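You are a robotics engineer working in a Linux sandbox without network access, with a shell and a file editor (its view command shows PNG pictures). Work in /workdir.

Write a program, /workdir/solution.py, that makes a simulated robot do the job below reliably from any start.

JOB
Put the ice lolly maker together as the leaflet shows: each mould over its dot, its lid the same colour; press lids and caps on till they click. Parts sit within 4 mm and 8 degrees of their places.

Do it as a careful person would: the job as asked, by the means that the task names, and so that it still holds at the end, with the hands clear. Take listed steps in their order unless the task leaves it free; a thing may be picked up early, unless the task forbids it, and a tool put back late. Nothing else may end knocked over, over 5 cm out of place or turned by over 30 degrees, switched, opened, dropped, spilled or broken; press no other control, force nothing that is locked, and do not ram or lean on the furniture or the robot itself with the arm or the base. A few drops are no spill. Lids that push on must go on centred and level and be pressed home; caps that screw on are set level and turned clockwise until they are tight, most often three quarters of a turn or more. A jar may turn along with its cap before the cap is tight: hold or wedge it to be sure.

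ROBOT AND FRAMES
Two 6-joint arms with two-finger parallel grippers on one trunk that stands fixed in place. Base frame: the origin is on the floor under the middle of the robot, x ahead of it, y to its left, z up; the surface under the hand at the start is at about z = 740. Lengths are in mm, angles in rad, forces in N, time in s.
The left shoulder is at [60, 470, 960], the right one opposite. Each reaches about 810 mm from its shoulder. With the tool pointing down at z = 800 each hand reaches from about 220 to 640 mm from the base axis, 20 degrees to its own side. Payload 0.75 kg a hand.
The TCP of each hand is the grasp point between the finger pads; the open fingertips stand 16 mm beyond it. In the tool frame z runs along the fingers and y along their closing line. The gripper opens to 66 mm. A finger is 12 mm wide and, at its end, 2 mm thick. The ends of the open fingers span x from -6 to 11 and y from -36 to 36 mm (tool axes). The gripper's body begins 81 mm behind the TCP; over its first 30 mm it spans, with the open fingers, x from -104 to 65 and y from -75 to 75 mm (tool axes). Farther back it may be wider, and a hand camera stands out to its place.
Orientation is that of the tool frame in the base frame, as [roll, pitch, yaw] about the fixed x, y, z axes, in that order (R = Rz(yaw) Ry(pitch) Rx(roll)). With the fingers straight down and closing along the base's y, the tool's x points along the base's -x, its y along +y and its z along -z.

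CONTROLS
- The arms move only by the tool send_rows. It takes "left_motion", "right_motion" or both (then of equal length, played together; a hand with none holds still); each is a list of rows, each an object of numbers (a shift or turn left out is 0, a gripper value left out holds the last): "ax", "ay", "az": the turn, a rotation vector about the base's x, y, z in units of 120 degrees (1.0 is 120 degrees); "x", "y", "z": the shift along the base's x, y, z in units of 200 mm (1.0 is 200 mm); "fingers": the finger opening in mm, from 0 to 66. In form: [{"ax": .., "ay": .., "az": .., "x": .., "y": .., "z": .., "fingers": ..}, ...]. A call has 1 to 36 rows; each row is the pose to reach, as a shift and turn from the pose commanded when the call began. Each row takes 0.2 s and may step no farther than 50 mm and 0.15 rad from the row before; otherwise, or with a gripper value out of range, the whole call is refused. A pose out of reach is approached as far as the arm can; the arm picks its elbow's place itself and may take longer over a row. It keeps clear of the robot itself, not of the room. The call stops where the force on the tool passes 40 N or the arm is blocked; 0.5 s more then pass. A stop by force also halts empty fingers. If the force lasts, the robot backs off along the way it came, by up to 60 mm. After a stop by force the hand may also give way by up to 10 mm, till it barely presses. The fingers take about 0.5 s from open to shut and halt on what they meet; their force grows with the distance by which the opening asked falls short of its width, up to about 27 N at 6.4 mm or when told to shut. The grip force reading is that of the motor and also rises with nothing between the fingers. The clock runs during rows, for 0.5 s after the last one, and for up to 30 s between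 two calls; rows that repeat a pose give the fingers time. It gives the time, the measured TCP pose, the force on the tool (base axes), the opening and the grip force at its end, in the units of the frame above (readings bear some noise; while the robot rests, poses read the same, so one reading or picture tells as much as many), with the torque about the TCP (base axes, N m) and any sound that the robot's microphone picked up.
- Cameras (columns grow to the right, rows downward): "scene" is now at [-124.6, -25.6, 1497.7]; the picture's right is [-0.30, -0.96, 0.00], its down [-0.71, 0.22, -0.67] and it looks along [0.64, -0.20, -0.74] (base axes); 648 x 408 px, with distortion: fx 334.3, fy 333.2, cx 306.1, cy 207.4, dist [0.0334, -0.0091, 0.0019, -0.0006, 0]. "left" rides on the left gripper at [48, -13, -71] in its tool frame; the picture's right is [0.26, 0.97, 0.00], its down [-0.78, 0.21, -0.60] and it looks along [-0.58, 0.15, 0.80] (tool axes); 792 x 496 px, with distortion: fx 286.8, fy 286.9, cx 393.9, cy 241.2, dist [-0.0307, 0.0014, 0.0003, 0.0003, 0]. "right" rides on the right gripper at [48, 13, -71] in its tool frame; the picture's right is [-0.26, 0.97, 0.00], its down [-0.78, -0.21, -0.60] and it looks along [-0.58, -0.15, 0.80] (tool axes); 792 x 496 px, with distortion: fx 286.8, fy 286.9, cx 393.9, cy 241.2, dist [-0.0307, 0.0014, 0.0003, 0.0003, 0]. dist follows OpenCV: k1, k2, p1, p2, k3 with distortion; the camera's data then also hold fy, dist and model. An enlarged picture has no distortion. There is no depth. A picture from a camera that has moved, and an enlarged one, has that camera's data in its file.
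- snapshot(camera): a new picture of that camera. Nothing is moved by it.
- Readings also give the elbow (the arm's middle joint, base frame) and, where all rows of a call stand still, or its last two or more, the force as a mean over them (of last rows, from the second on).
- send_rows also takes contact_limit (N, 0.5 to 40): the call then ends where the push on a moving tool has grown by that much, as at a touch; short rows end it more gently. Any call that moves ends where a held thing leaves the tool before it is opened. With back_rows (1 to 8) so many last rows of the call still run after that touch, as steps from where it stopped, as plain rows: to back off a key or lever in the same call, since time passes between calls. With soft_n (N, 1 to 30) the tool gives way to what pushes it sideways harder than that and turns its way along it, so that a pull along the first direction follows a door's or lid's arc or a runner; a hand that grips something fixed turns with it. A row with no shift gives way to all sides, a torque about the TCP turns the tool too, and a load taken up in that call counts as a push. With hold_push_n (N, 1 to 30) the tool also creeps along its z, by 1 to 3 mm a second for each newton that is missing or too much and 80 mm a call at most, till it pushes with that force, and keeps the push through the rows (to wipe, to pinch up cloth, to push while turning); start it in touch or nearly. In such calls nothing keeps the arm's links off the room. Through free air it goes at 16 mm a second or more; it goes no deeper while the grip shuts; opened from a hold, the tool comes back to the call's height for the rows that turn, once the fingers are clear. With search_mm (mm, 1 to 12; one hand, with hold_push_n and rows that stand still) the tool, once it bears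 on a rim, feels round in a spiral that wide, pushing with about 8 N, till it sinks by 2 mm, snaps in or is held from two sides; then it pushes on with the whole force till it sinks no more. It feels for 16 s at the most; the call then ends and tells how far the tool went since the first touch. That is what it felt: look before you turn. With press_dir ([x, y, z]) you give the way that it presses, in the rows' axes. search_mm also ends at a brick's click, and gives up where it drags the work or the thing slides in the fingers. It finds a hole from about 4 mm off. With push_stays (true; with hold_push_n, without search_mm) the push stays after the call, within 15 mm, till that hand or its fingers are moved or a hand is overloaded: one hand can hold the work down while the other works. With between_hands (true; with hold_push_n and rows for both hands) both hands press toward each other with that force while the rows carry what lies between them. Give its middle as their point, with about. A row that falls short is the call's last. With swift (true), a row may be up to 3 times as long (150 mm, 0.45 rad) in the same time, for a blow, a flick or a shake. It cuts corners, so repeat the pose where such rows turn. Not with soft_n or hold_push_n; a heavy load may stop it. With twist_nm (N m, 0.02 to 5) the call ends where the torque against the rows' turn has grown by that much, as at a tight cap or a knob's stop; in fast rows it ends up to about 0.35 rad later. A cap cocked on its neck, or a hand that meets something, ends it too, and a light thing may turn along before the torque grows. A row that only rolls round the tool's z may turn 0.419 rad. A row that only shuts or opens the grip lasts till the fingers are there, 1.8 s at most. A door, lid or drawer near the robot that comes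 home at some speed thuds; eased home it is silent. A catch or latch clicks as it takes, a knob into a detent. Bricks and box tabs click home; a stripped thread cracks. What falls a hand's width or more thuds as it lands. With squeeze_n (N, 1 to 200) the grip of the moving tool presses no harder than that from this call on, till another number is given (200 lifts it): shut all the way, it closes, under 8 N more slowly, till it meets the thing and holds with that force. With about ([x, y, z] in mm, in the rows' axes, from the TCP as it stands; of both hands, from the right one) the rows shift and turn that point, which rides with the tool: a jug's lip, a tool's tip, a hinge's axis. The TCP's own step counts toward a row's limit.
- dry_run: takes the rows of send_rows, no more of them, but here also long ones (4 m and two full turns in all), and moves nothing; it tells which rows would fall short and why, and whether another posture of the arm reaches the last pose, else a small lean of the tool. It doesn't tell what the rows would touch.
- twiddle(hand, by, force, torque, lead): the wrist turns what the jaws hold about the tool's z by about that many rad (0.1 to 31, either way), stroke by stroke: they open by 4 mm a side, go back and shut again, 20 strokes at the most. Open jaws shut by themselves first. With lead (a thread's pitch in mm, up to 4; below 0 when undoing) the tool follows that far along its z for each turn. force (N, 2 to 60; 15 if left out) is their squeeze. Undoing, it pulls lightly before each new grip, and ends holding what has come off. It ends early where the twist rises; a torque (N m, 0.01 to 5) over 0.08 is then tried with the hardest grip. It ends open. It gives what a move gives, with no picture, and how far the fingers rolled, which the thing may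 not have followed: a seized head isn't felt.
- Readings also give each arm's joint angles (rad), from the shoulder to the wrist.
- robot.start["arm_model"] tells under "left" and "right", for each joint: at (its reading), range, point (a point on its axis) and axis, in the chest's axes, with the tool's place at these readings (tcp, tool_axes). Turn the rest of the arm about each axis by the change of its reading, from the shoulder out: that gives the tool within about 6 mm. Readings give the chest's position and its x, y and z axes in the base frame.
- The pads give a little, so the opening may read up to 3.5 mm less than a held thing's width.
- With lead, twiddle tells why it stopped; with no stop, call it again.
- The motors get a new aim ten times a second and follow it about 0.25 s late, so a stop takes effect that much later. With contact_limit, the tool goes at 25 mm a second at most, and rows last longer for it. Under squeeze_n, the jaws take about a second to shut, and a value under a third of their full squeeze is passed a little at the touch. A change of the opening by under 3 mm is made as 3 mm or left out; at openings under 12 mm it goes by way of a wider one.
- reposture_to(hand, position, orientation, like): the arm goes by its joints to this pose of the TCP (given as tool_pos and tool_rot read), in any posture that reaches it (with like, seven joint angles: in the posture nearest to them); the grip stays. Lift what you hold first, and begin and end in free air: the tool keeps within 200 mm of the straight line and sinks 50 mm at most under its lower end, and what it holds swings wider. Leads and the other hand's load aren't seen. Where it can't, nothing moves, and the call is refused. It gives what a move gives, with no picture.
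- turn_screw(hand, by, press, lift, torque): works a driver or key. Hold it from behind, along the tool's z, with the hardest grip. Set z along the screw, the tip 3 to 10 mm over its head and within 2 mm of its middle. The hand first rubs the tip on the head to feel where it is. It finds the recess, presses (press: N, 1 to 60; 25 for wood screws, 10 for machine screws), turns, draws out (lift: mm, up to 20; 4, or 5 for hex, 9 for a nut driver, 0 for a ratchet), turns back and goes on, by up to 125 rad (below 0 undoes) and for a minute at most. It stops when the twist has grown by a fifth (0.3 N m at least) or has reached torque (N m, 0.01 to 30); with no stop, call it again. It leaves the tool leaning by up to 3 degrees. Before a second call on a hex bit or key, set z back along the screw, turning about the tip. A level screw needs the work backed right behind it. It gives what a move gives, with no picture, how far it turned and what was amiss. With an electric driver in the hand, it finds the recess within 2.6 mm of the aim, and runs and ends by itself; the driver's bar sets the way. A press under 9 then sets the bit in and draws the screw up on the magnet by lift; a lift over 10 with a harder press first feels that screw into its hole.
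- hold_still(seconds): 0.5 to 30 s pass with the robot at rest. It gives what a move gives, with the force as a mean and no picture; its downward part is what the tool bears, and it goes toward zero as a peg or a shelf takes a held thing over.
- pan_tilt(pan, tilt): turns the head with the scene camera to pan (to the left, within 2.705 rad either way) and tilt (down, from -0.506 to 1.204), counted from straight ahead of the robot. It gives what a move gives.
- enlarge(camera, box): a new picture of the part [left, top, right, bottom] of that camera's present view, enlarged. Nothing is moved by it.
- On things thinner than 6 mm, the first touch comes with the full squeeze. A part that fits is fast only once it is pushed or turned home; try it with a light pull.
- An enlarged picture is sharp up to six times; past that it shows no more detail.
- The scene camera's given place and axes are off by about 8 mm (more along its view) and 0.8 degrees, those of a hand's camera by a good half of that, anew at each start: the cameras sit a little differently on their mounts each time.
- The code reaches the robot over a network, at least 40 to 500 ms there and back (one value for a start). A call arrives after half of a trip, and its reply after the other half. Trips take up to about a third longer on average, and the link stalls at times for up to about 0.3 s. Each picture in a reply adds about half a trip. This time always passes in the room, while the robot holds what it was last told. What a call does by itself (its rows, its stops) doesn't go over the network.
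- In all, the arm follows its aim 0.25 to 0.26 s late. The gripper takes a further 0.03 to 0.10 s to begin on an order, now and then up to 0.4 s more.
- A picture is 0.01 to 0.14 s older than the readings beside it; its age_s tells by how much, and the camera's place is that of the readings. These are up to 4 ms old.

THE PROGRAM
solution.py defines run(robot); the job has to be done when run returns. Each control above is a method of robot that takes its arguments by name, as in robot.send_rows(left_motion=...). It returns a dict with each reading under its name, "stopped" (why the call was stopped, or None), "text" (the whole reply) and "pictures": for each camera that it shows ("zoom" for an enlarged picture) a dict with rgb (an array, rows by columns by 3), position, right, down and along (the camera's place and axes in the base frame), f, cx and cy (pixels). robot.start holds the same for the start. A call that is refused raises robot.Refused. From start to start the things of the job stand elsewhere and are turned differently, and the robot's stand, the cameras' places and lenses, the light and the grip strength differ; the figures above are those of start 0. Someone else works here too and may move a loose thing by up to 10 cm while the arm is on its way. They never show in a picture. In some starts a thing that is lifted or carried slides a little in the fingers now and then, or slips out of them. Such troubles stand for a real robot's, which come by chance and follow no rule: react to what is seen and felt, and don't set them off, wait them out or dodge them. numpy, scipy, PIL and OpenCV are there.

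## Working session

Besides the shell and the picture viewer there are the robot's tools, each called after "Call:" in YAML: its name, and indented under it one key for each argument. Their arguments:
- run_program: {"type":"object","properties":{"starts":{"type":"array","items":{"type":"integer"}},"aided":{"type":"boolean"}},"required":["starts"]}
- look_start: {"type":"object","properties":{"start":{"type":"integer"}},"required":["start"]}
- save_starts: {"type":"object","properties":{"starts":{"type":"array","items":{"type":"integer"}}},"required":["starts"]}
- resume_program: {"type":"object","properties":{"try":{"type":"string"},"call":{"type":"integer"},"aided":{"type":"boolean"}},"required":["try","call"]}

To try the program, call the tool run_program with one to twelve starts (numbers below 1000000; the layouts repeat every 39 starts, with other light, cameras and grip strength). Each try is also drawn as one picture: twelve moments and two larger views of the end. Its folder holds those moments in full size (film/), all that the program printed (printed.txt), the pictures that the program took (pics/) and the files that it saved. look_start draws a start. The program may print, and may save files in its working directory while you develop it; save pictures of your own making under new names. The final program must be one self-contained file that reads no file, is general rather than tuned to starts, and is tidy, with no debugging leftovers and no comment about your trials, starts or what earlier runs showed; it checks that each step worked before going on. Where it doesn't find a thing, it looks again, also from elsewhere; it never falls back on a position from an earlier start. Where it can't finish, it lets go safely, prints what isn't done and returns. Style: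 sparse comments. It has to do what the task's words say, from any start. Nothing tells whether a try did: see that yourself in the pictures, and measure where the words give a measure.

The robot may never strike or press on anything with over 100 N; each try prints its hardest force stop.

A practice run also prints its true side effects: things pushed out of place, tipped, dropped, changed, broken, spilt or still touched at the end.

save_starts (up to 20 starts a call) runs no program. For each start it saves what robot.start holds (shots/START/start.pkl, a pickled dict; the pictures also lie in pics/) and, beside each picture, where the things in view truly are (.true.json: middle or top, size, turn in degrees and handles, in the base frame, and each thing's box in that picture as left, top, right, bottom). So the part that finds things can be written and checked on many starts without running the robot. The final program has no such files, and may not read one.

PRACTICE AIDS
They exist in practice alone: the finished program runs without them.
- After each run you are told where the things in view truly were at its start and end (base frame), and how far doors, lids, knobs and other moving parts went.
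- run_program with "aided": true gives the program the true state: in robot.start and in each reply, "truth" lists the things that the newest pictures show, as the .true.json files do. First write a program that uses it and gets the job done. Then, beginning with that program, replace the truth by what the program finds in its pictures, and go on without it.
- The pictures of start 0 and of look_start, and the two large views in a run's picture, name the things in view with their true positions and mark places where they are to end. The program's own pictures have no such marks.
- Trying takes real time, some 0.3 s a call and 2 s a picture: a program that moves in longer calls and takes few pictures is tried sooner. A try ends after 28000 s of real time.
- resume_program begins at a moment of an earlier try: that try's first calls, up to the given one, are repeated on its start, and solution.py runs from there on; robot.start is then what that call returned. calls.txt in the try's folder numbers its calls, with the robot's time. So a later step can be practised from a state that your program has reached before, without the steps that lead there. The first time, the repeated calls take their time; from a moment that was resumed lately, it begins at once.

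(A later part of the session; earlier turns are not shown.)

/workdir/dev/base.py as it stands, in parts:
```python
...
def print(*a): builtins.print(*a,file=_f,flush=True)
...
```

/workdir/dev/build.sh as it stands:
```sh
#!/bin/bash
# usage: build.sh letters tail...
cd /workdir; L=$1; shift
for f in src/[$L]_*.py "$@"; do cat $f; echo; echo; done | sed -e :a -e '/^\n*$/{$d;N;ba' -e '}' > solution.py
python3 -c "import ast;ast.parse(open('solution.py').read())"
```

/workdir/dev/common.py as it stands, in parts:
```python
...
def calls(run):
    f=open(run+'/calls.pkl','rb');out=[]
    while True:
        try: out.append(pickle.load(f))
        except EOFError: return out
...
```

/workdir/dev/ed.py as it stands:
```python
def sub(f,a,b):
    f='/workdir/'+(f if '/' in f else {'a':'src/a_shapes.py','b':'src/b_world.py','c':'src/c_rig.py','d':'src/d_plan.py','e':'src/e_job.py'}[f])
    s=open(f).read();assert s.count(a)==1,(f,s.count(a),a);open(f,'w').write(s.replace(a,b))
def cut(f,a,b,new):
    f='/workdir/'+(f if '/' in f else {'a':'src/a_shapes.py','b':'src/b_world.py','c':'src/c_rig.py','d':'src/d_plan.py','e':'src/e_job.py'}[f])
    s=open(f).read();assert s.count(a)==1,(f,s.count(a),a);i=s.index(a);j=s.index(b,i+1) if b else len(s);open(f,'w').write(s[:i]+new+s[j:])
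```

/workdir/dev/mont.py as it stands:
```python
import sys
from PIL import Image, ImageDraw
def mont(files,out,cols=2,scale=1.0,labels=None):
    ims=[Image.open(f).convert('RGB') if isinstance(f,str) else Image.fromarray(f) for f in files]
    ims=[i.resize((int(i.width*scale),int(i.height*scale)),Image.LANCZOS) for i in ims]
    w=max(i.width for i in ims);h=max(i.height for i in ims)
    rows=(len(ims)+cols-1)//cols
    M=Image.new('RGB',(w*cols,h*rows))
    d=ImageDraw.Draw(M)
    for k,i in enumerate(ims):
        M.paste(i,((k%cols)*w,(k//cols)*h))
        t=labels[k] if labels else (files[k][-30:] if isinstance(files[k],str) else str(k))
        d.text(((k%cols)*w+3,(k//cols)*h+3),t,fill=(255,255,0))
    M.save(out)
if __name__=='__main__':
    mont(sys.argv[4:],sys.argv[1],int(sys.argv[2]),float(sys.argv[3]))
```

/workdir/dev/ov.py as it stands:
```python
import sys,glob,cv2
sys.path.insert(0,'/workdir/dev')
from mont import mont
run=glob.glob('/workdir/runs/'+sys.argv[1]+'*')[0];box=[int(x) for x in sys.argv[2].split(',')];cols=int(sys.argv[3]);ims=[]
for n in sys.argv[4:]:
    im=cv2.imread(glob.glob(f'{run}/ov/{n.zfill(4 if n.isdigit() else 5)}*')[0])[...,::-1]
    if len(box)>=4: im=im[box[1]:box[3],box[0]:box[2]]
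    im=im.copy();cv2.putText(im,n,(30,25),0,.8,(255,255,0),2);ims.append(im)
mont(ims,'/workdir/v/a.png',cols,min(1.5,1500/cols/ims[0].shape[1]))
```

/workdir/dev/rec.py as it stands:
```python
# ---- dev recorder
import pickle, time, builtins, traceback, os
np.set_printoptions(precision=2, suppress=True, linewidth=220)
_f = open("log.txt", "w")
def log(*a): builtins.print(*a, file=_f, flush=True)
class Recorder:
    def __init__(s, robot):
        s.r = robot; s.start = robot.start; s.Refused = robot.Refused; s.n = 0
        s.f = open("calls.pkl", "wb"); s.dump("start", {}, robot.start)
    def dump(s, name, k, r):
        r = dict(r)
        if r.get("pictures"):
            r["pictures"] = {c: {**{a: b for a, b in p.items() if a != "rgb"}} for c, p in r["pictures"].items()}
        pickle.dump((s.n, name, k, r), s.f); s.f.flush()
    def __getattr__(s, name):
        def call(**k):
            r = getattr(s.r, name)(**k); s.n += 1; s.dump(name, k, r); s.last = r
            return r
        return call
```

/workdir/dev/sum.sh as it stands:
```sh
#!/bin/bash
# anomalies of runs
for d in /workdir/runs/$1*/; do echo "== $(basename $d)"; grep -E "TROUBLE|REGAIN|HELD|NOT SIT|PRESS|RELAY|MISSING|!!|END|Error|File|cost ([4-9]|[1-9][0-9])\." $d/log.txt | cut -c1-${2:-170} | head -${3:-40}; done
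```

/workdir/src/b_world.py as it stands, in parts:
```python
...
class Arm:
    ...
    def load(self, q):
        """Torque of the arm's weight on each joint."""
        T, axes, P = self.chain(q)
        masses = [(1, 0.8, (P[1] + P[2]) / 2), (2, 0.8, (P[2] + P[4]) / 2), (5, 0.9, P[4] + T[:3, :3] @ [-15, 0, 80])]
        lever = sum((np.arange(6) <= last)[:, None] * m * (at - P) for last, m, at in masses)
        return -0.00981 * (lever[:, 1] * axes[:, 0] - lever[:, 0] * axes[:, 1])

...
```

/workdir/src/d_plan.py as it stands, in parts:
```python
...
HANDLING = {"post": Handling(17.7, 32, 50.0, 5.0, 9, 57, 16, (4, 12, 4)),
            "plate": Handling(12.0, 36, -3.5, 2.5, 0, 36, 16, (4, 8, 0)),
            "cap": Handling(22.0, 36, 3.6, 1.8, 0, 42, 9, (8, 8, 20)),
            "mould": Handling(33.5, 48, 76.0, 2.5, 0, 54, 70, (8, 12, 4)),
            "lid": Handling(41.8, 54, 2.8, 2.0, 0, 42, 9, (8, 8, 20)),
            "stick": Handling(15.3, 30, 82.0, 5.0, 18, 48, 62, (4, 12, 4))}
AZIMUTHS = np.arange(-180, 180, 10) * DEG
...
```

```bash
cd /workdir && grep -hE "cost ([7-9]|[1-9][0-9]+)\." runs/01[35]*/log.txt | grep -v plate\ at | cut -c1-100; echo; grep -h "search" runs/01[356]*/log.txt | grep rack | grep -oE "(lid|cap)\[[67][0-9][0-9], -[0-9]+\]" | sort -u | tr '\n' ' '; dev/sum.sh 015_start1[178] 150 14;  dev/sum.sh 015_start[57] 150 14
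```

```text
[207] cap at [515. 202.] -> RELAY [290. 160.] left cost 8.7 az-120 tilt15 cpu 1.0 real 319
[303] yellow mould at [688.  67.] -> RELAY [290.   0.] left cost 8.8 az-30 tilt48 cpu 0.9 real 512
[148] cap at [595. 185.] -> RELAY [290. 160.] left cost 47.4 az10 tilt9 cpu 0.8 real 359

cap[715, -256] lid[615, -433] lid[627, -451] lid[630, -414] lid[662, -340] lid[662, -341] lid[664, -434] lid[665, -433] lid[684, -216] == 015_start11
[148] cap at [595. 185.] -> RELAY [290. 160.] left cost 47.4 az10 tilt9 cpu 0.8 real 359
[171] cap at [290. 159.] -> RELAY [290. -40.] left cost 3.2 az-48 tilt0 cpu 0.8 real 406
  [269] HELD green mould True [0.73 0.23] d0.4 0.2deg lean 1.1
  [283] HELD green mould True [0.8] d3.7 3.0deg lean 4.2
  [314] HELD yellow mould True [0.72 0.43] d2.7 2.3deg lean 1.9
  [329] HELD red mould True [0.88] d2.9 1.0deg lean 1.2
  [346] HELD red mould True [0.72 0.44] d9.2 7.1deg lean 5.9
  [466] HELD stick True [0.73 0.59] d1.5 1.4deg lean 1.3
  [499] HELD stick True [0.86] d3.4 0.9deg lean 0.4
  [502] HELD stick True [0.81 0.81] d3.0 1.4deg lean 1.0
  [526] HELD stick True [0.68 0.73] d0.4 0.1deg lean 0.4
[580] END real 1411 cpu 67
== 015_start17
  [10] search red mould[552, 271] yellow mould[480, 166] green mould[439, 246] blue mould[332, 149] base[439, -46] plate[561, -41] rack[544, -265] red
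  [10] search cap MISSING
  [23] search cap MISSING
  [25] search cap MISSING
  [27] search cap MISSING
  [52] HELD post True [0.87] d3.2 1.9deg lean 2.1
  [52] NOT SITTING [ 3.5  3.2 -0.9] 2.1
  [55] HELD post True [0.97 0.9 ] d4.7 4.4deg lean 3.4
  [70] HELD post True [0.85] d4.9 3.9deg lean 4.6
  [70] NOT SITTING [ 3.1  2.6 -0.5] 4.6
  [73] HELD post True [0.93 1.  ] d4.8 4.1deg lean 0.2
[118] plate at [561. -41.] -> base [0. 0.] right cost 4.0 az95 tilt25 cpu 0.5 real 269
  [159] HELD plate True [0.88 0.93] d4.7 4.3deg lean 4.2
  [266] HELD blue mould True [0.83] d3.8 2.0deg lean 2.5
== 015_start18
  [10] search red mould[367, 217] yellow mould[319, 75] green mould[304, -53] blue mould[420, 111] base[446, -105] plate[609, -60] rack[529, -378] red
  [10] search cap MISSING
  [23] search cap MISSING
  [25] search cap MISSING
  [27] search cap MISSING
[103] plate at [612. -58.] -> base [0. 0.] left cost 10.7 az-76 tilt38 cpu 0.8 real 239
[115] TROUBLE the fingers don't get round the plate
[123] plate at [609. -56.] -> base [0. 0.] right cost 10.5 az92 tilt27 cpu 0.9 real 275
[133] TROUBLE the fingers don't get round the plate
[141] plate at [606. -57.] -> base [0. 0.] right cost 10.2 az87 tilt43 cpu 1.1 real 308
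[151] TROUBLE the fingers didn't close on the plate
[159] plate at [603. -56.] -> base [0. 0.] right cost 9.9 az90 tilt31 cpu 1.0 real 339
  [183] HELD plate False [0.63 0.03] d0.0 0.0deg lean 0.6
  [342] HELD blue mould True [0.75] d11.2 8.7deg lean 8.1
== 015_start5
  [10] search red mould[292, 36] yellow mould[555, 62] green mould[620, 227] blue mould[415, 75] base[428, -118] plate[550, -154] rack[451, -381] red 
  [10] search cap MISSING
  [23] search cap MISSING
  [25] search cap MISSING
  [27] search cap MISSING
  [199] HELD blue mould True [0.8] d5.0 4.6deg lean 4.5
  [227] HELD yellow mould True [0.78] d6.5 4.2deg lean 2.8
[261] green mould at [618. 226.] -> RELAY [290.   0.] left cost 3.1 az-20 tilt18 cpu 1.0 real 522
  [314] HELD green mould True [0.88] d2.6 1.7deg lean 0.7
[400] TROUBLE the blue lid isn't seen where it should be
  [444] HELD stick True [0.7 0.6] d2.1 0.8deg lean 1.8
  [461] HELD stick True [0.88 0.85] d2.6 1.1deg lean 0.3
  [475] HELD stick True [0.77] d3.2 2.0deg lean 1.4
  [478] HELD stick True [0.79 0.94] d3.7 2.0deg lean 1.7
== 015_start7
[50] post at [ 582. -190.] -> base [-115.    0.] right cost 6.6 az-22 tilt45 cpu 0.1 real 137
  [64] HELD post True [0.96 1.  ] d0.7 4.9deg lean 5.7
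  [119] HELD post True [0.94] d2.1 4.3deg lean 5.6
[122] plate at [603.  30.] -> base [0. 0.] left cost 5.7 az-79 tilt24 cpu 0.8 real 256
  [285] HELD green mould True [0.75] d6.0 3.4deg lean 3.1
  [318] HELD yellow mould True [0.8] d2.7 1.7deg lean 0.7
[321] red mould at [499. 330.] -> plate [-72.   0.] left cost 4.2 az-20 tilt12 cpu 1.2 real 615
  [494] HELD stick True [0.84] d3.6 2.0deg lean 1.2
  [526] HELD stick True [0.79  nan] d6.9 5.0deg lean 3.2
[588] END real 1206 cpu 60
```

```bash
cd /workdir/dev && python3 - <<'E'
from ed import *
sub('d','-3.5, 2.5, 0, 36,','-3.5, 2.5, 0, 42,')
sub('d','3.6, 1.8, 0, 42,','3.6, 1.8, 0, 48,')
sub('d','2.8, 2.0, 0, 42,','2.8, 2.0, 0, 48,')
sub('d','5.0, 18, 48,','5.0, 18, 54,')
E
cd .. && dev/build.sh abcde dev/rec.py dev/trace.py
```

```text
(no output)
```

Call:
run_program:
  starts: [8,9,10,13,14,15,19,45,51,55]
  aided: true

```text
start 8: the program ran to its end; ended at 902 s after 576 calls; force stops 0; side effects: none; picture: runs/017_start8/film.png
truly, at the start (base frame, mm): lolly stand base middle [471.0, -18.0, 754.0], turned -89.0 degrees; mould plate middle [573.0, 34.0, 757.0], turned -90.0 degrees; stand post middle [494.0, -257.0, 793.0], turned -61.0 degrees; stand post middle [537.0, -233.0, 793.0], turned -61.0 degrees; red lolly mould middle [691.0, 232.0, 784.0], turned 23.0 degrees; lolly stick middle [515.0, -297.0, 795.0], turned -61.0 degrees; yellow lolly mould middle [408.0, 223.0, 784.0], turned 98.0 degrees; lolly stick middle [537.0, -336.0, 795.0], turned -61.0 degrees; green lolly mould middle [496.0, 274.0, 784.0], turned 6.0 degrees; lolly stick middle [559.0, -273.0, 795.0], turned -61.0 degrees; blue lolly mould middle [332.0, 272.0, 784.0], turned 137.0 degrees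; lolly stick middle [581.0, -312.0, 795.0], turned -61.0 degrees; post cap middle [379.0, -67.0, 748.0], turned -162.0 degrees; post cap middle [296.0, 208.0, 748.0], turned 95.0 degrees; red mould lid middle [379.0, -232.0, 750.0], turned -149.0 degrees; yellow mould lid middle [647.0, -194.0, 750.0], turned -8.0 degrees
truly, at the end (base frame, mm): lolly stand base middle [470.0, -18.0, 754.0], turned -89.0 degrees; mould plate middle [469.0, -17.0, 827.0], turned -89.0 degrees; stand post middle [472.0, -133.0, 796.0], turned 10.0 degrees; stand post middle [468.0, 97.0, 796.0], turned 41.0 degrees; red lolly mould middle [468.0, 54.0, 805.0], turned -38.0 degrees; lolly stick middle [470.0, -89.0, 849.0], turned -40.0 degrees; yellow lolly mould middle [468.0, 7.0, 805.0], turned 129.0 degrees; lolly stick middle [469.0, -41.0, 849.0], turned -30.0 degrees; green lolly mould middle [469.0, -41.0, 805.0], turned 26.0 degrees; lolly stick middle [468.0, 54.0, 849.0], turned 31.0 degrees; blue lolly mould middle [470.0, -89.0, 805.0], turned -140.0 degrees; lolly stick middle [468.0, 7.0, 849.0], turned -50.0 degrees; post cap middle [471.0, -133.0, 840.0], turned -141.0 degrees; post cap middle [468.0, 97.0, 840.0], turned 18.0 degrees; red mould lid middle [468.0, 54.0, 850.0], turned -40.0 degrees; yellow mould lid middle [468.0, 7.0, 850.0], turned 32.0 degrees
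The lolly maker is put together.

start 9: the program ran to its end; ended at 782 s after 518 calls; force stops 0; side effects: none; picture: runs/017_start9/film.png
truly, at the start (base frame, mm): lolly stand base middle [434.0, -1.0, 754.0], turned -93.0 degrees; mould plate middle [547.0, 6.0, 757.0], turned -90.0 degrees; stand post middle [497.0, -190.0, 793.0], turned -95.0 degrees; stand post middle [547.0, -194.0, 793.0], turned -95.0 degrees; red lolly mould middle [491.0, 234.0, 784.0], turned -60.0 degrees; lolly stick middle [494.0, -235.0, 795.0], turned -95.0 degrees; yellow lolly mould middle [307.0, 170.0, 784.0], turned -23.0 degrees; lolly stick middle [490.0, -280.0, 795.0], turned -95.0 degrees; green lolly mould middle [282.0, 276.0, 784.0], turned 53.0 degrees; lolly stick middle [543.0, -239.0, 795.0], turned -95.0 degrees; blue lolly mould middle [287.0, 86.0, 784.0], turned -87.0 degrees; lolly stick middle [540.0, -284.0, 795.0], turned -95.0 degrees; post cap middle [321.0, -72.0, 748.0], turned -63.0 degrees; post cap middle [420.0, -178.0, 748.0], turned -165.0 degrees; red mould lid middle [524.0, -353.0, 750.0], turned -57.0 degrees; yellow mould lid middle [409.0, -288.0, 750.0], turned 73.0 degrees
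truly, at the end (base frame, mm): lolly stand base middle [433.0, -1.0, 754.0], turned -93.0 degrees; mould plate middle [433.0, 0.0, 827.0], turned -93.0 degrees; stand post middle [440.0, 114.0, 796.0], turned -11.0 degrees; stand post middle [426.0, -116.0, 796.0], turned -130.0 degrees; red lolly mould middle [438.0, 71.0, 805.0], turned -78.0 degrees; lolly stick middle [431.0, -25.0, 849.0], turned -60.0 degrees; yellow lolly mould middle [434.0, 23.0, 805.0], turned 6.0 degrees; lolly stick middle [428.0, -73.0, 849.0], turned -60.0 degrees; green lolly mould middle [431.0, -25.0, 805.0], turned 101.0 degrees; lolly stick middle [438.0, 71.0, 849.0], turned -30.0 degrees; blue lolly mould middle [428.0, -73.0, 805.0], turned -106.0 degrees; lolly stick middle [434.0, 23.0, 849.0], turned -40.0 degrees; post cap middle [440.0, 114.0, 840.0], turned -53.0 degrees; post cap middle [426.0, -116.0, 840.0], turned 145.0 degrees; red mould lid middle [438.0, 71.0, 850.0], turned -88.0 degrees; yellow mould lid middle [434.0, 23.0, 850.0], turned 161.0 degrees
The lolly maker is put together.

start 10: the program ran to its end; ended at 949 s after 562 calls; force stops 0; side effects: none; picture: runs/017_start10/film.png
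truly, at the start (base frame, mm): lolly stand base middle [404.0, 39.0, 754.0], turned -88.0 degrees; mould plate middle [552.0, -36.0, 757.0], turned -94.0 degrees; stand post middle [459.0, -222.0, 793.0], turned -88.0 degrees; stand post middle [509.0, -220.0, 793.0], turned -88.0 degrees; red lolly mould middle [518.0, 312.0, 784.0], turned -119.0 degrees; lolly stick middle [460.0, -267.0, 795.0], turned -88.0 degrees; yellow lolly mould middle [284.0, 24.0, 784.0], turned 64.0 degrees; lolly stick middle [461.0, -312.0, 795.0], turned -88.0 degrees; green lolly mould middle [611.0, 248.0, 784.0], turned 94.0 degrees; lolly stick middle [510.0, -265.0, 795.0], turned -88.0 degrees; blue lolly mould middle [441.0, 233.0, 784.0], turned 96.0 degrees; lolly stick middle [511.0, -310.0, 795.0], turned -88.0 degrees; post cap middle [265.0, -38.0, 748.0], turned 162.0 degrees; post cap middle [328.0, 284.0, 748.0], turned 17.0 degrees; red mould lid middle [328.0, -217.0, 750.0], turned -40.0 degrees; yellow mould lid middle [280.0, -120.0, 750.0], turned -105.0 degrees
truly, at the end (base frame, mm): lolly stand base middle [401.0, 42.0, 754.0], turned -88.0 degrees; mould plate middle [402.0, 42.0, 827.0], turned -88.0 degrees; stand post middle [406.0, -73.0, 796.0], turned -120.0 degrees; stand post middle [397.0, 157.0, 796.0], turned -60.0 degrees; red lolly mould middle [398.0, 113.0, 805.0], turned -148.0 degrees; lolly stick middle [402.0, 18.0, 849.0], turned -81.0 degrees; yellow lolly mould middle [400.0, 66.0, 805.0], turned 87.0 degrees; lolly stick middle [404.0, -29.0, 849.0], turned -30.0 degrees; green lolly mould middle [402.0, 18.0, 805.0], turned 54.0 degrees; lolly stick middle [400.0, 66.0, 849.0], turned -89.0 degrees; blue lolly mould middle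 [404.0, -29.0, 805.0], turned 107.0 degrees; lolly stick middle [398.0, 113.0, 849.0], turned -130.0 degrees; post cap middle [406.0, -73.0, 840.0], turned 82.0 degrees; post cap middle [397.0, 157.0, 840.0], turned -13.0 degrees; red mould lid middle [398.0, 113.0, 850.0], turned -110.0 degrees; yellow mould lid middle [400.0, 66.0, 850.0], turned -173.0 degrees
The lolly maker is put together.

start 13: the program ran to its end; ended at 1079 s after 630 calls; force stops 0; side effects: none; picture: runs/017_start13/film.png
truly, at the start (base frame, mm): lolly stand base middle [476.0, 35.0, 754.0], turned -95.0 degrees; mould plate middle [587.0, 12.0, 757.0], turned -89.0 degrees; stand post middle [461.0, -165.0, 793.0], turned -87.0 degrees; stand post middle [511.0, -163.0, 793.0], turned -87.0 degrees; red lolly mould middle [372.0, 229.0, 784.0], turned 19.0 degrees; lolly stick middle [463.0, -210.0, 795.0], turned -87.0 degrees; yellow lolly mould middle [302.0, 302.0, 784.0], turned -21.0 degrees; lolly stick middle [465.0, -255.0, 795.0], turned -87.0 degrees; green lolly mould middle [292.0, -69.0, 784.0], turned 91.0 degrees; lolly stick middle [513.0, -208.0, 795.0], turned -87.0 degrees; blue lolly mould middle [466.0, 228.0, 784.0], turned 13.0 degrees; lolly stick middle [515.0, -253.0, 795.0], turned -87.0 degrees; post cap middle [435.0, -308.0, 748.0], turned 179.0 degrees; post cap middle [322.0, 75.0, 748.0], turned -79.0 degrees; red mould lid middle [349.0, -141.0, 750.0], turned -7.0 degrees; yellow mould lid middle [496.0, -321.0, 750.0], turned -19.0 degrees
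truly, at the end (base frame, mm): lolly stand base middle [476.0, 37.0, 754.0], turned -95.0 degrees; mould plate middle [476.0, 37.0, 827.0], turned -95.0 degrees; stand post middle [465.0, -78.0, 796.0], turned -118.0 degrees; stand post middle [486.0, 151.0, 796.0], turned -52.0 degrees; red lolly mould middle [484.0, 109.0, 805.0], turned 7.0 degrees; lolly stick middle [473.0, 13.0, 849.0], turned -121.0 degrees; yellow lolly mould middle [478.0, 61.0, 805.0], turned 30.0 degrees; lolly stick middle [469.0, -35.0, 849.0], turned -76.0 degrees; green lolly mould middle [473.0, 13.0, 805.0], turned 110.0 degrees; lolly stick middle [484.0, 109.0, 849.0], turned -61.0 degrees; blue lolly mould middle [469.0, -35.0, 805.0], turned 51.0 degrees; lolly stick middle [477.0, 61.0, 849.0], turned -141.0 degrees; post cap middle [465.0, -78.0, 840.0], turned 169.0 degrees; post cap middle [486.0, 151.0, 840.0], turned -59.0 degrees; red mould lid middle [484.0, 109.0, 850.0], turned -9.0 degrees; yellow mould lid middle [478.0, 61.0, 850.0], turned -89.0 degrees
The lolly maker is put together.

start 14: the program ran to its end; ended at 719 s after 536 calls; force stops 0; side effects: none; picture: runs/017_start14/film.png
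truly, at the start (base frame, mm): lolly stand base middle [474.0, 0.0, 754.0], turned -81.0 degrees; mould plate middle [623.0, -20.0, 757.0], turned -102.0 degrees; stand post middle [495.0, -194.0, 793.0], turned -94.0 degrees; stand post middle [545.0, -198.0, 793.0], turned -94.0 degrees; red lolly mould middle [545.0, 273.0, 784.0], turned -55.0 degrees; lolly stick middle [491.0, -239.0, 795.0], turned -94.0 degrees; yellow lolly mould middle [396.0, 234.0, 784.0], turned 30.0 degrees; lolly stick middle [488.0, -284.0, 795.0], turned -94.0 degrees; green lolly mould middle [317.0, 35.0, 784.0], turned -112.0 degrees; lolly stick middle [541.0, -242.0, 795.0], turned -94.0 degrees; blue lolly mould middle [568.0, 177.0, 784.0], turned -4.0 degrees; lolly stick middle [538.0, -287.0, 795.0], turned -94.0 degrees; post cap middle [379.0, -170.0, 748.0], turned 162.0 degrees; post cap middle [420.0, -226.0, 748.0], turned -49.0 degrees; red mould lid middle [678.0, -318.0, 750.0], turned 132.0 degrees; yellow mould lid middle [425.0, -342.0, 750.0], turned 58.0 degrees
truly, at the end (base frame, mm): lolly stand base middle [474.0, 0.0, 754.0], turned -82.0 degrees; mould plate middle [474.0, 1.0, 827.0], turned -82.0 degrees; stand post middle [457.0, 114.0, 796.0], turned 13.0 degrees; stand post middle [491.0, -113.0, 796.0], turned -128.0 degrees; red lolly mould middle [463.0, 71.0, 805.0], turned -34.0 degrees; lolly stick middle [477.0, -24.0, 849.0], turned -50.0 degrees; yellow lolly mould middle [470.0, 25.0, 805.0], turned 59.0 degrees; lolly stick middle [483.0, -71.0, 849.0], turned -89.0 degrees; green lolly mould middle [477.0, -23.0, 805.0], turned -113.0 degrees; lolly stick middle [470.0, 25.0, 849.0], turned -99.0 degrees; blue lolly mould middle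 [484.0, -71.0, 805.0], turned 17.0 degrees; lolly stick middle [462.0, 72.0, 849.0], turned -139.0 degrees; post cap middle [457.0, 114.0, 840.0], turned -88.0 degrees; post cap middle [490.0, -113.0, 840.0], turned 4.0 degrees; red mould lid middle [463.0, 71.0, 850.0], turned 152.0 degrees; yellow mould lid middle [470.0, 25.0, 850.0], turned 7.0 degrees
The lolly maker is put together.

start 15: the program ran to its end; ended at 1055 s after 572 calls; force stops 0; side effects: none; picture: runs/017_start15/film.png
truly, at the start (base frame, mm): lolly stand base middle [428.0, -37.0, 754.0], turned -92.0 degrees; mould plate middle [534.0, -54.0, 757.0], turned -93.0 degrees; stand post middle [419.0, -246.0, 793.0], turned -79.0 degrees; stand post middle [468.0, -236.0, 793.0], turned -79.0 degrees; red lolly mould middle [297.0, 237.0, 784.0], turned 179.0 degrees; lolly stick middle [428.0, -290.0, 795.0], turned -79.0 degrees; yellow lolly mould middle [569.0, 160.0, 784.0], turned 83.0 degrees; lolly stick middle [436.0, -334.0, 795.0], turned -79.0 degrees; green lolly mould middle [302.0, 60.0, 784.0], turned -18.0 degrees; lolly stick middle [477.0, -281.0, 795.0], turned -79.0 degrees; blue lolly mould middle [520.0, 260.0, 784.0], turned 151.0 degrees; lolly stick middle [485.0, -325.0, 795.0], turned -79.0 degrees; post cap middle [435.0, 189.0, 748.0], turned 23.0 degrees; post cap middle [353.0, -285.0, 748.0], turned -99.0 degrees; red mould lid middle [611.0, -278.0, 750.0], turned -6.0 degrees; yellow mould lid middle [342.0, -348.0, 750.0], turned 159.0 degrees
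truly, at the end (base frame, mm): lolly stand base middle [426.0, -41.0, 754.0], turned -91.0 degrees; mould plate middle [427.0, -40.0, 827.0], turned -92.0 degrees; stand post middle [424.0, -156.0, 796.0], turned 2.0 degrees; stand post middle [429.0, 74.0, 796.0], turned 48.0 degrees; red lolly mould middle [428.0, 32.0, 805.0], turned 153.0 degrees; lolly stick middle [425.0, -112.0, 849.0], turned -91.0 degrees; yellow lolly mould middle [427.0, -17.0, 805.0], turned 64.0 degrees; lolly stick middle [426.0, -65.0, 849.0], turned -79.0 degrees; green lolly mould middle [426.0, -65.0, 805.0], turned -36.0 degrees; lolly stick middle [428.0, 32.0, 849.0], turned 1.0 degrees; blue lolly mould middle [425.0, -112.0, 805.0], turned 44.0 degrees; lolly stick middle [427.0, -17.0, 849.0], turned -30.0 degrees; post cap middle [429.0, 74.0, 840.0], turned -38.0 degrees; post cap middle [424.0, -156.0, 840.0], turned -21.0 degrees; red mould lid middle [428.0, 32.0, 850.0], turned 14.0 degrees; yellow mould lid middle [427.0, -17.0, 850.0], turned -81.0 degrees
Trouble: the cap isn't seen where it should be.
The lolly maker is put together.

start 19: the program ran to its end; ended at 762 s after 457 calls; force stops 0; side effects: none; picture: runs/017_start19/film.png
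truly, at the start (base frame, mm): lolly stand base middle [427.0, -44.0, 754.0], turned -85.0 degrees; mould plate middle [564.0, -20.0, 757.0], turned -92.0 degrees; stand post middle [390.0, -263.0, 793.0], turned -76.0 degrees; stand post middle [439.0, -251.0, 793.0], turned -76.0 degrees; red lolly mould middle [315.0, 22.0, 784.0], turned 62.0 degrees; lolly stick middle [401.0, -307.0, 795.0], turned -76.0 degrees; yellow lolly mould middle [282.0, 165.0, 784.0], turned -149.0 degrees; lolly stick middle [413.0, -350.0, 795.0], turned -76.0 degrees; green lolly mould middle [473.0, 140.0, 784.0], turned 110.0 degrees; lolly stick middle [450.0, -294.0, 795.0], turned -76.0 degrees; blue lolly mould middle [547.0, 231.0, 784.0], turned -179.0 degrees; lolly stick middle [461.0, -338.0, 795.0], turned -76.0 degrees; post cap middle [337.0, -35.0, 748.0], turned -179.0 degrees; post cap middle [511.0, -204.0, 748.0], turned 83.0 degrees; red mould lid middle [289.0, -303.0, 750.0], turned -103.0 degrees; yellow mould lid middle [329.0, -228.0, 750.0], turned -174.0 degrees
truly, at the end (base frame, mm): lolly stand base middle [427.0, -44.0, 754.0], turned -85.0 degrees; mould plate middle [428.0, -43.0, 827.0], turned -85.0 degrees; stand post middle [418.0, 71.0, 796.0], turned 10.0 degrees; stand post middle [436.0, -158.0, 796.0], turned 9.0 degrees; red lolly mould middle [421.0, 29.0, 805.0], turned 73.0 degrees; lolly stick middle [399.0, -309.0, 795.0], turned -76.0 degrees; yellow lolly mould middle [425.0, -18.0, 805.0], turned -99.0 degrees; lolly stick middle [410.0, -353.0, 795.0], turned -76.0 degrees; green lolly mould middle [430.0, -66.0, 805.0], turned 133.0 degrees; lolly stick middle [447.0, -296.0, 795.0], turned -76.0 degrees; blue lolly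 mould middle [434.0, -115.0, 805.0], turned -149.0 degrees; lolly stick middle [458.0, -340.0, 795.0], turned -72.0 degrees; post cap middle [436.0, -158.0, 840.0], turned 151.0 degrees; post cap middle [418.0, 71.0, 840.0], turned 12.0 degrees; red mould lid middle [421.0, 29.0, 850.0], turned 167.0 degrees; yellow mould lid middle [425.0, -18.0, 850.0], turned -84.0 degrees
Trouble: the stick can't be brought to its place in this grip.
Trouble: the stick can't be brought to its place in this grip.
Trouble: the stick can't be brought to its place in this grip.
Trouble: the stick can't be brought to its place in this grip.
Trouble: the stick can't be brought to its place in this grip.
Trouble: the stick can't be brought to its place in this grip.
Trouble: the stick can't be brought to its place in this grip.
Not done: stick on the red lid, stick on the yellow lid, stick on the green lid, stick on the blue lid

start 45: the program ran to its end; ended at 859 s after 572 calls; force stops 0; side effects: none; picture: runs/017_start45/film.png
truly, at the start (base frame, mm): lolly stand base middle [525.0, -70.0, 754.0], turned -88.0 degrees; mould plate middle [631.0, -66.0, 757.0], turned -90.0 degrees; stand post middle [593.0, -268.0, 793.0], turned -107.0 degrees; stand post middle [640.0, -283.0, 793.0], turned -107.0 degrees; red lolly mould middle [530.0, 284.0, 784.0], turned 1.0 degrees; lolly stick middle [579.0, -311.0, 795.0], turned -107.0 degrees; yellow lolly mould middle [554.0, 129.0, 784.0], turned -32.0 degrees; lolly stick middle [566.0, -354.0, 795.0], turned -107.0 degrees; green lolly mould middle [361.0, 167.0, 784.0], turned -112.0 degrees; lolly stick middle [627.0, -326.0, 795.0], turned -107.0 degrees; blue lolly mould middle [474.0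, 206.0, 784.0], turned 163.0 degrees; lolly stick middle [613.0, -369.0, 795.0], turned -107.0 degrees; post cap middle [374.0, 19.0, 748.0], turned 135.0 degrees; post cap middle [470.0, 99.0, 748.0], turned 39.0 degrees; red mould lid middle [395.0, -69.0, 750.0], turned 35.0 degrees; yellow mould lid middle [490.0, -318.0, 750.0], turned -63.0 degrees
truly, at the end (base frame, mm): lolly stand base middle [523.0, -71.0, 754.0], turned -88.0 degrees; mould plate middle [523.0, -70.0, 827.0], turned -88.0 degrees; stand post middle [520.0, 44.0, 796.0], turned -21.0 degrees; stand post middle [527.0, -186.0, 796.0], turned -1.0 degrees; red lolly mould middle [520.0, 1.0, 805.0], turned -140.0 degrees; lolly stick middle [525.0, -143.0, 849.0], turned -90.0 degrees; yellow lolly mould middle [521.0, -47.0, 805.0], turned -73.0 degrees; lolly stick middle [523.0, -95.0, 849.0], turned -81.0 degrees; green lolly mould middle [523.0, -95.0, 805.0], turned 168.0 degrees; lolly stick middle [520.0, 1.0, 849.0], turned -40.0 degrees; blue lolly mould middle [525.0, -143.0, 805.0], turned 133.0 degrees; lolly stick middle [521.0, -47.0, 849.0], turned -60.0 degrees; post cap middle [527.0, -186.0, 840.0], turned 95.0 degrees; post cap middle [520.0, 44.0, 840.0], turned -2.0 degrees; red mould lid middle [520.0, 1.0, 850.0], turned 64.0 degrees; yellow mould lid middle [521.0, -47.0, 850.0], turned 18.0 degrees
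The lolly maker is put together.

start 51: the program ran to its end; ended at 775 s after 547 calls; force stops 0; side effects: none; picture: runs/017_start51/film.png
truly, at the start (base frame, mm): lolly stand base middle [480.0, -27.0, 754.0], turned -95.0 degrees; mould plate middle [624.0, 22.0, 757.0], turned -93.0 degrees; stand post middle [525.0, -205.0, 793.0], turned -86.0 degrees; stand post middle [575.0, -202.0, 793.0], turned -86.0 degrees; red lolly mould middle [363.0, 0.0, 784.0], turned -89.0 degrees; lolly stick middle [528.0, -250.0, 795.0], turned -86.0 degrees; yellow lolly mould middle [640.0, 211.0, 784.0], turned -59.0 degrees; lolly stick middle [531.0, -295.0, 795.0], turned -86.0 degrees; green lolly mould middle [518.0, 180.0, 784.0], turned -135.0 degrees; lolly stick middle [578.0, -247.0, 795.0], turned -86.0 degrees; blue lolly mould middle [353.0, 223.0, 784.0], turned -10.0 degrees; lolly stick middle [581.0, -292.0, 795.0], turned -86.0 degrees; post cap middle [357.0, 107.0, 748.0], turned 155.0 degrees; post cap middle [307.0, -232.0, 748.0], turned 33.0 degrees; red mould lid middle [411.0, -307.0, 750.0], turned -125.0 degrees; yellow mould lid middle [363.0, -175.0, 750.0], turned 175.0 degrees
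truly, at the end (base frame, mm): lolly stand base middle [480.0, -26.0, 754.0], turned -95.0 degrees; mould plate middle [480.0, -25.0, 827.0], turned -95.0 degrees; stand post middle [490.0, 89.0, 796.0], turned 11.0 degrees; stand post middle [471.0, -141.0, 796.0], turned -11.0 degrees; red lolly mould middle [486.0, 47.0, 805.0], turned -89.0 degrees; lolly stick middle [478.0, -48.0, 849.0], turned -60.0 degrees; yellow lolly mould middle [482.0, -2.0, 805.0], turned -96.0 degrees; lolly stick middle [474.0, -97.0, 849.0], turned -68.0 degrees; green lolly mould middle [478.0, -48.0, 805.0], turned 175.0 degrees; lolly stick middle [482.0, -2.0, 849.0], turned -51.0 degrees; blue lolly mould middle [474.0, -97.0, 805.0], turned -119.0 degrees; lolly stick middle [486.0, 47.0, 849.0], turned -110.0 degrees; post cap middle [490.0, 89.0, 840.0], turned 165.0 degrees; post cap middle [471.0, -141.0, 840.0], turned 33.0 degrees; red mould lid middle [486.0, 47.0, 850.0], turned 165.0 degrees; yellow mould lid middle [482.0, -2.0, 850.0], turned -113.0 degrees
The lolly maker is put together.

start 55: the program ran to its end; ended at 286 s after 170 calls; force stops 0; side effects: lo deck is still touched; picture: runs/017_start55/film.png
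truly, at the start (base frame, mm): lolly stand base middle [514.0, -49.0, 754.0], turned -83.0 degrees; mould plate middle [640.0, -55.0, 757.0], turned -90.0 degrees; stand post middle [552.0, -287.0, 793.0], turned -72.0 degrees; stand post middle [599.0, -271.0, 793.0], turned -72.0 degrees; red lolly mould middle [542.0, 140.0, 784.0], turned 164.0 degrees; lolly stick middle [565.0, -329.0, 795.0], turned -72.0 degrees; yellow lolly mould middle [615.0, 173.0, 784.0], turned 37.0 degrees; lolly stick middle [579.0, -372.0, 795.0], turned -72.0 degrees; green lolly mould middle [469.0, 192.0, 784.0], turned 127.0 degrees; lolly stick middle [613.0, -314.0, 795.0], turned -72.0 degrees; blue lolly mould middle [368.0, 198.0, 784.0], turned -174.0 degrees; lolly stick middle [627.0, -357.0, 795.0], turned -72.0 degrees; post cap middle [407.0, -129.0, 748.0], turned 13.0 degrees; post cap middle [720.0, -259.0, 748.0], turned 46.0 degrees; red mould lid middle [452.0, -369.0, 750.0], turned 168.0 degrees; yellow mould lid middle [365.0, -395.0, 750.0], turned -130.0 degrees
truly, at the end (base frame, mm): lolly stand base middle [514.0, -49.0, 754.0], turned -84.0 degrees; mould plate middle [346.0, -504.0, 1043.0], turned 169.0 degrees; stand post middle [501.0, 65.0, 796.0], turned -5.0 degrees; stand post middle [527.0, -164.0, 796.0], turned -8.0 degrees; red lolly mould middle [542.0, 140.0, 784.0], turned 164.0 degrees; lolly stick middle [565.0, -332.0, 795.0], turned -71.0 degrees; yellow lolly mould middle [615.0, 173.0, 784.0], turned 37.0 degrees; lolly stick middle [579.0, -374.0, 795.0], turned -71.0 degrees; green lolly mould middle [469.0, 192.0, 784.0], turned 127.0 degrees; lolly stick middle [612.0, -316.0, 795.0], turned -71.0 degrees; blue lolly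 mould middle [368.0, 198.0, 784.0], turned -174.0 degrees; lolly stick middle [627.0, -358.0, 795.0], turned -71.0 degrees; post cap middle [407.0, -129.0, 748.0], turned 13.0 degrees; post cap middle [720.0, -259.0, 748.0], turned 46.0 degrees; red mould lid middle [452.0, -369.0, 750.0], turned 168.0 degrees; yellow mould lid middle [365.0, -395.0, 750.0], turned -130.0 degrees
Trouble: the plate slipped out of the fingers.
Trouble: the plate isn't made out in the fingers.
Trouble: the plate isn't made out in the fingers.
Trouble: the plate isn't made out in the fingers.
Trouble: the plate isn't made out in the fingers.
Trouble: the plate isn't made out in the fingers.
Trouble: the plate isn't made out in the fingers.
Not done: plate on the base, cap on the plate, cap on the plate, red mould on the plate, yellow mould on the plate, green mould on the plate, blue mould on the plate, red lid on the red mould, yellow lid on the yellow mould, green lid on the green mould, blue lid on the blue mould, stick on the red lid, stick on the yellow lid, stick on the green lid, stick on the blue lid
```

```bash
cd /workdir; grep -n -A22 "stick at" runs/017_start19/log.txt | cut -c1-200 | head -30; echo; sed -n '/plate at/,$p' runs/017_start55/log.txt | grep -v "stick=" | cut -c1-220 | head -44
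```

```text
216:[387] stick at [ 461. -339.] -> red lid [0. 0.] right cost 1.1 az65 tilt24 cpu 0.2 real 943
217-  [389] look right stick=0.87/d0.6 | 
218-  [391] look right stick=0.80/d0.3 | 
219-  [392] settle 1 [ 1.1 -0.3  1. ] 0.6deg
220-  [394] settle 2 [ 0.  -0.7 -0.2] 0.3deg
221-  [395] look right stick=0.79/d0.3 | sst:0.5
222-  [399] look right red lid=0.98/d0.7 red mould=-X/d0.5 plate=0.76/d0.5 base=-X/d0.3 | 
223-  [399] HELD stick True [0.59 0.54] d18.3 11.2deg lean 10.0
224-[399] TROUBLE the stick can't be brought to its place in this grip
225-  [406] look head stick=0.78/d0.1 stick=0.89/d0.0 stick=0.77/d0.1 | 
226-[406] TROUBLE the stick can't be brought to its place in this grip
227-  [412] look head stick=0.81/d0.1 stick=0.89/d0.0 stick=0.77/d0.0 | 
228-[412] TROUBLE the stick can't be brought to its place in this grip
229-  [418] look head stick=0.78/d0.0 stick=0.89/d0.0 stick=0.74/d0.0 | 
230-[418] TROUBLE the stick can't be brought to its place in this grip
231-  [424] look head stick=0.79/d0.0 stick=0.89/d0.0 stick=0.76/d0.0 | 
232-[424] TROUBLE the stick can't be brought to its place in this grip
233-  [430] look head stick=0.78/d0.0 stick=0.89/d0.0 stick=0.74/d0.0 | 
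234-[430] TROUBLE the stick can't be brought to its place in this grip
235-  [436] look head stick=0.78/d0.0 stick=0.90/d0.0 stick=0.74/d0.0 | 
236-[436] TROUBLE the stick can't be brought to its place in this grip
237-  [438] look right rack=0.91/d0.6 | 
238-  [438] HELD stick True [0.74 0.39] d18.7 13.0deg lean 14.4

[82] plate at [643. -56.] -> base [0. 0.] right cost 8.1 az86 tilt36 cpu 1.7 real 201
  [84] look right plate=0.88/d0.4 | 
  [86] look right plate=0.92/d0.9 | 
  [88] settle 2 [ 0.7 -1.5 -1. ] 0.7deg
  [89] settle 1 [-0.6 -0.2  2.1] 0.8deg
  [90] look right plate=0.91/d0.3 | 
  [93] !! stopped in row 9 (right hand): the held thing left the tool; the commanded pose is now the measured one None ['stopped in row 9 (right hand): the held thing left the tool; the commanded pose is now the measured
[93] TROUBLE the plate slipped out of the fingers
  [100] search plate[590, -162]
[100] plate at [ 590. -162.] -> base [0. 0.] right cost 2.1 az109 tilt19 cpu 1.2 real 235
  [102] look right plate=0.27X/d0.7 | 
  [103] look head plate=0.56/d0.0 | 
  [105] look right plate=0.32X/d0.4 | 
  [106] look head plate=0.53/d0.0 | 
  [108] settle 2 [ 0.3 -0.5 -1.1] 1.1deg
  [109] settle 1 [ 0.5 -1.   1.9] 1.4deg
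  [110] look right plate=0.24X/d0.3 | 
  [111] look head plate=0.52/d0.0 | 
  [115] look right base=0.64/d0.4 post=-X/d0.5 post=-X/d0.4 | 
  [115] HELD plate False [0.14 0.03] d0.0 0.0deg lean 1.0
  [116] look head base=0.99/d0.1 post=1.00/d0.1 post=1.00/d0.1 | 
  [116] HELD plate False [0.17 0.48] d0.0 0.0deg lean 1.0
  [116] HELD plate False [0.21 0.04] d0.0 0.0deg lean 1.0
[116] TROUBLE the plate isn't made out in the fingers
  [125] look right base=0.61/d0.1 post=-X/d0.1 post=-X/d0.2 | 
  [125] HELD plate False [0.16 0.1 ] d0.0 0.0deg lean 1.3
  [126] look head base=0.99/d0.1 post=1.00/d0.1 post=1.00/d0.1 | 
  [126] HELD plate False [0.2  0.51] d0.0 0.0deg lean 1.3
  [126] HELD plate False [0.23 0.11] d0.0 0.0deg lean 1.3
[126] TROUBLE the plate isn't made out in the fingers
  [135] look right base=0.66/d0.2 post=-X/d0.3 post=-X/d0.3 | 
  [135] HELD plate False [0.12 0.11] d0.0 0.0deg lean 1.5
  [136] look head base=1.00/d0.1 post=1.00/d0.1 post=1.00/d0.1 | 
  [136] HELD plate False [0.32 0.51] d0.0 0.0deg lean 1.5
  [136] HELD plate False [0.13 0.02] d0.0 0.0deg lean 1.5
[136] TROUBLE the plate isn't made out in the fingers
  [145] look right base=0.64/d0.2 post=-X/d0.3 post=-X/d0.2 | 
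  [145] HELD plate False [0.12 0.05] d0.0 0.0deg lean 1.6
  [146] look head base=1.00/d0.1 post=1.00/d0.1 post=1.00/d0.1 | 
  [146] HELD plate False [0.23 0.55] d0.0 0.0deg lean 1.6
  [146] HELD plate False [0.23 0.05] d0.0 0.0deg lean 1.6
[146] TROUBLE the plate isn't made out in the fingers
  [155] look right base=0.66/d0.2 post=-X/d0.3 post=-X/d0.2 | 
  [155] HELD plate False [0.2  0.11] d0.0 0.0deg lean 1.5
```

```bash
cd /workdir && python3 - <<'E'
import pickle
for run,side,key,rng in ('017_start55','right','plate',[(88,95),(110,114)]),('017_start19','right','stick',[(394,399)]):
  f=open(f'/workdir/runs/{run}/calls.pkl','rb')
  while True:
    try:n,name,k,r=pickle.load(f)
    except EOFError:break
    if any(a<=n<=b for a,b in rng):
        t=[(x['centre'],x.get('yaw')) for x in r.get('truth',[]) if key in x['name']][-1:]
        print(n,name,r.get('time_s'),r.get(side+'_tool_pos'),r.get(side+'_ft_force'),r.get(side+'_opening'),r.get('heard'),t,len(k.get(side+'_motion',[])))
E
python3 dev/ov.py 017_start55 0,0,1584,992 2 90 100s 110 115h0; cp v/a.png v/b.png; python3 dev/ov.py 017_start19 300,0,1300,800 3 395 399h0 438h0
```

```text
88 send_rows 140.6 [623.9, -134.1, 789.6] [-18.6, -6.7, 3.9] 35.6 None [([640.0, -55.0, 757.0], -90.0)] 2
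89 send_rows 141.6 [622.8, -133.0, 778.2] [3.3, 0.1, 3.8] 35.6 None [([640.0, -55.0, 757.0], -90.0)] 2
90 snapshot None None None None None [([640.0, -55.0, 757.0], -90.0)] 0
91 send_rows 143.2 [622.8, -132.6, 778.4] [-1.3, -1.0, 4.7] 9.7 None [([643.0, -52.0, 758.0], -92.0)] 3
92 send_rows 144.7 [619.7, -132.0, 805.2] [20.0, 7.9, -7.8] 9.4 None [([641.0, -52.0, 784.0], -93.0)] 5
93 send_rows 147.6 [598.0, -121.8, 934.7] [8.7, 4.3, 1.3] 0.0 None [([582.0, -161.0, 764.0], -72.0)] 20
94 send_rows 154.2 [260.8, -472.0, 1063.6] [6.9, 0.4, 2.9] 0.0 None [([582.0, -161.0, 764.0], -72.0)] 30
95 enlarge None None None None None [([582.0, -161.0, 764.0], -72.0)] 0
110 snapshot None None None None None [([582.0, -161.0, 764.0], -72.0)] 0
111 enlarge None None None None None [([582.0, -161.0, 764.0], -72.0)] 0
112 send_rows 172.9 [576.8, -193.1, 774.4] [-11.0, -4.3, 4.1] 11.1 None [([593.0, -162.0, 764.0], -82.0)] 3
113 send_rows 174.5 [573.6, -194.2, 800.1] [9.3, 4.2, -7.4] 11.1 None [([590.0, -163.0, 789.0], -82.0)] 5
114 send_rows 178.2 [497.4, -78.0, 921.9] [10.7, 9.2, -3.7] 11.1 None [([522.0, -53.0, 911.0], -96.0)] 16
394 send_rows 683.1 [456.8, -340.6, 843.2] [-0.4, 0.6, 3.3] 29.6 None [([460.0, -339.0, 795.0], -75.0)] 2
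395 snapshot None None None None None [([460.0, -339.0, 795.0], -75.0)] 0
396 send_rows 685.5 [457.4, -339.5, 843.0] [-2.2, 0.7, 2.5] 14.4 None [([460.0, -339.0, 795.0], -75.0)] 3
397 send_rows 687.4 [458.8, -339.3, 876.0] [1.2, -0.1, -7.5] 14.4 None [([462.0, -339.0, 828.0], -75.0)] 5
398 send_rows 694.1 [425.1, 30.5, 975.4] [-10.1, -16.1, -3.4] 14.4 None [([425.0, 26.0, 925.0], -90.0)] 29
399 snapshot None None None None None [([425.0, 26.0, 926.0], -90.0)] 0Traceback (most recent call last):
  File "/workdir/dev/ov.py", line 6, in <module>
    im=cv2.imread(glob.glob(f'{run}/ov/{n.zfill(4 if n.isdigit() else 5)}*')[0])[...,::-1]
                  ~~~~~~~~~~~~~~~~~~~~~~~~~~~~~~~~~~~~~~~~~~~~~~~~~~~~~~~~~~^^^
IndexError: list index out of range
Traceback (most recent call last):
  File "/workdir/dev/ov.py", line 6, in <module>
    im=cv2.imread(glob.glob(f'{run}/ov/{n.zfill(4 if n.isdigit() else 5)}*')[0])[...,::-1]
                  ~~~~~~~~~~~~~~~~~~~~~~~~~~~~~~~~~~~~~~~~~~~~~~~~~~~~~~~~~~^^^
IndexError: list index out of range
```

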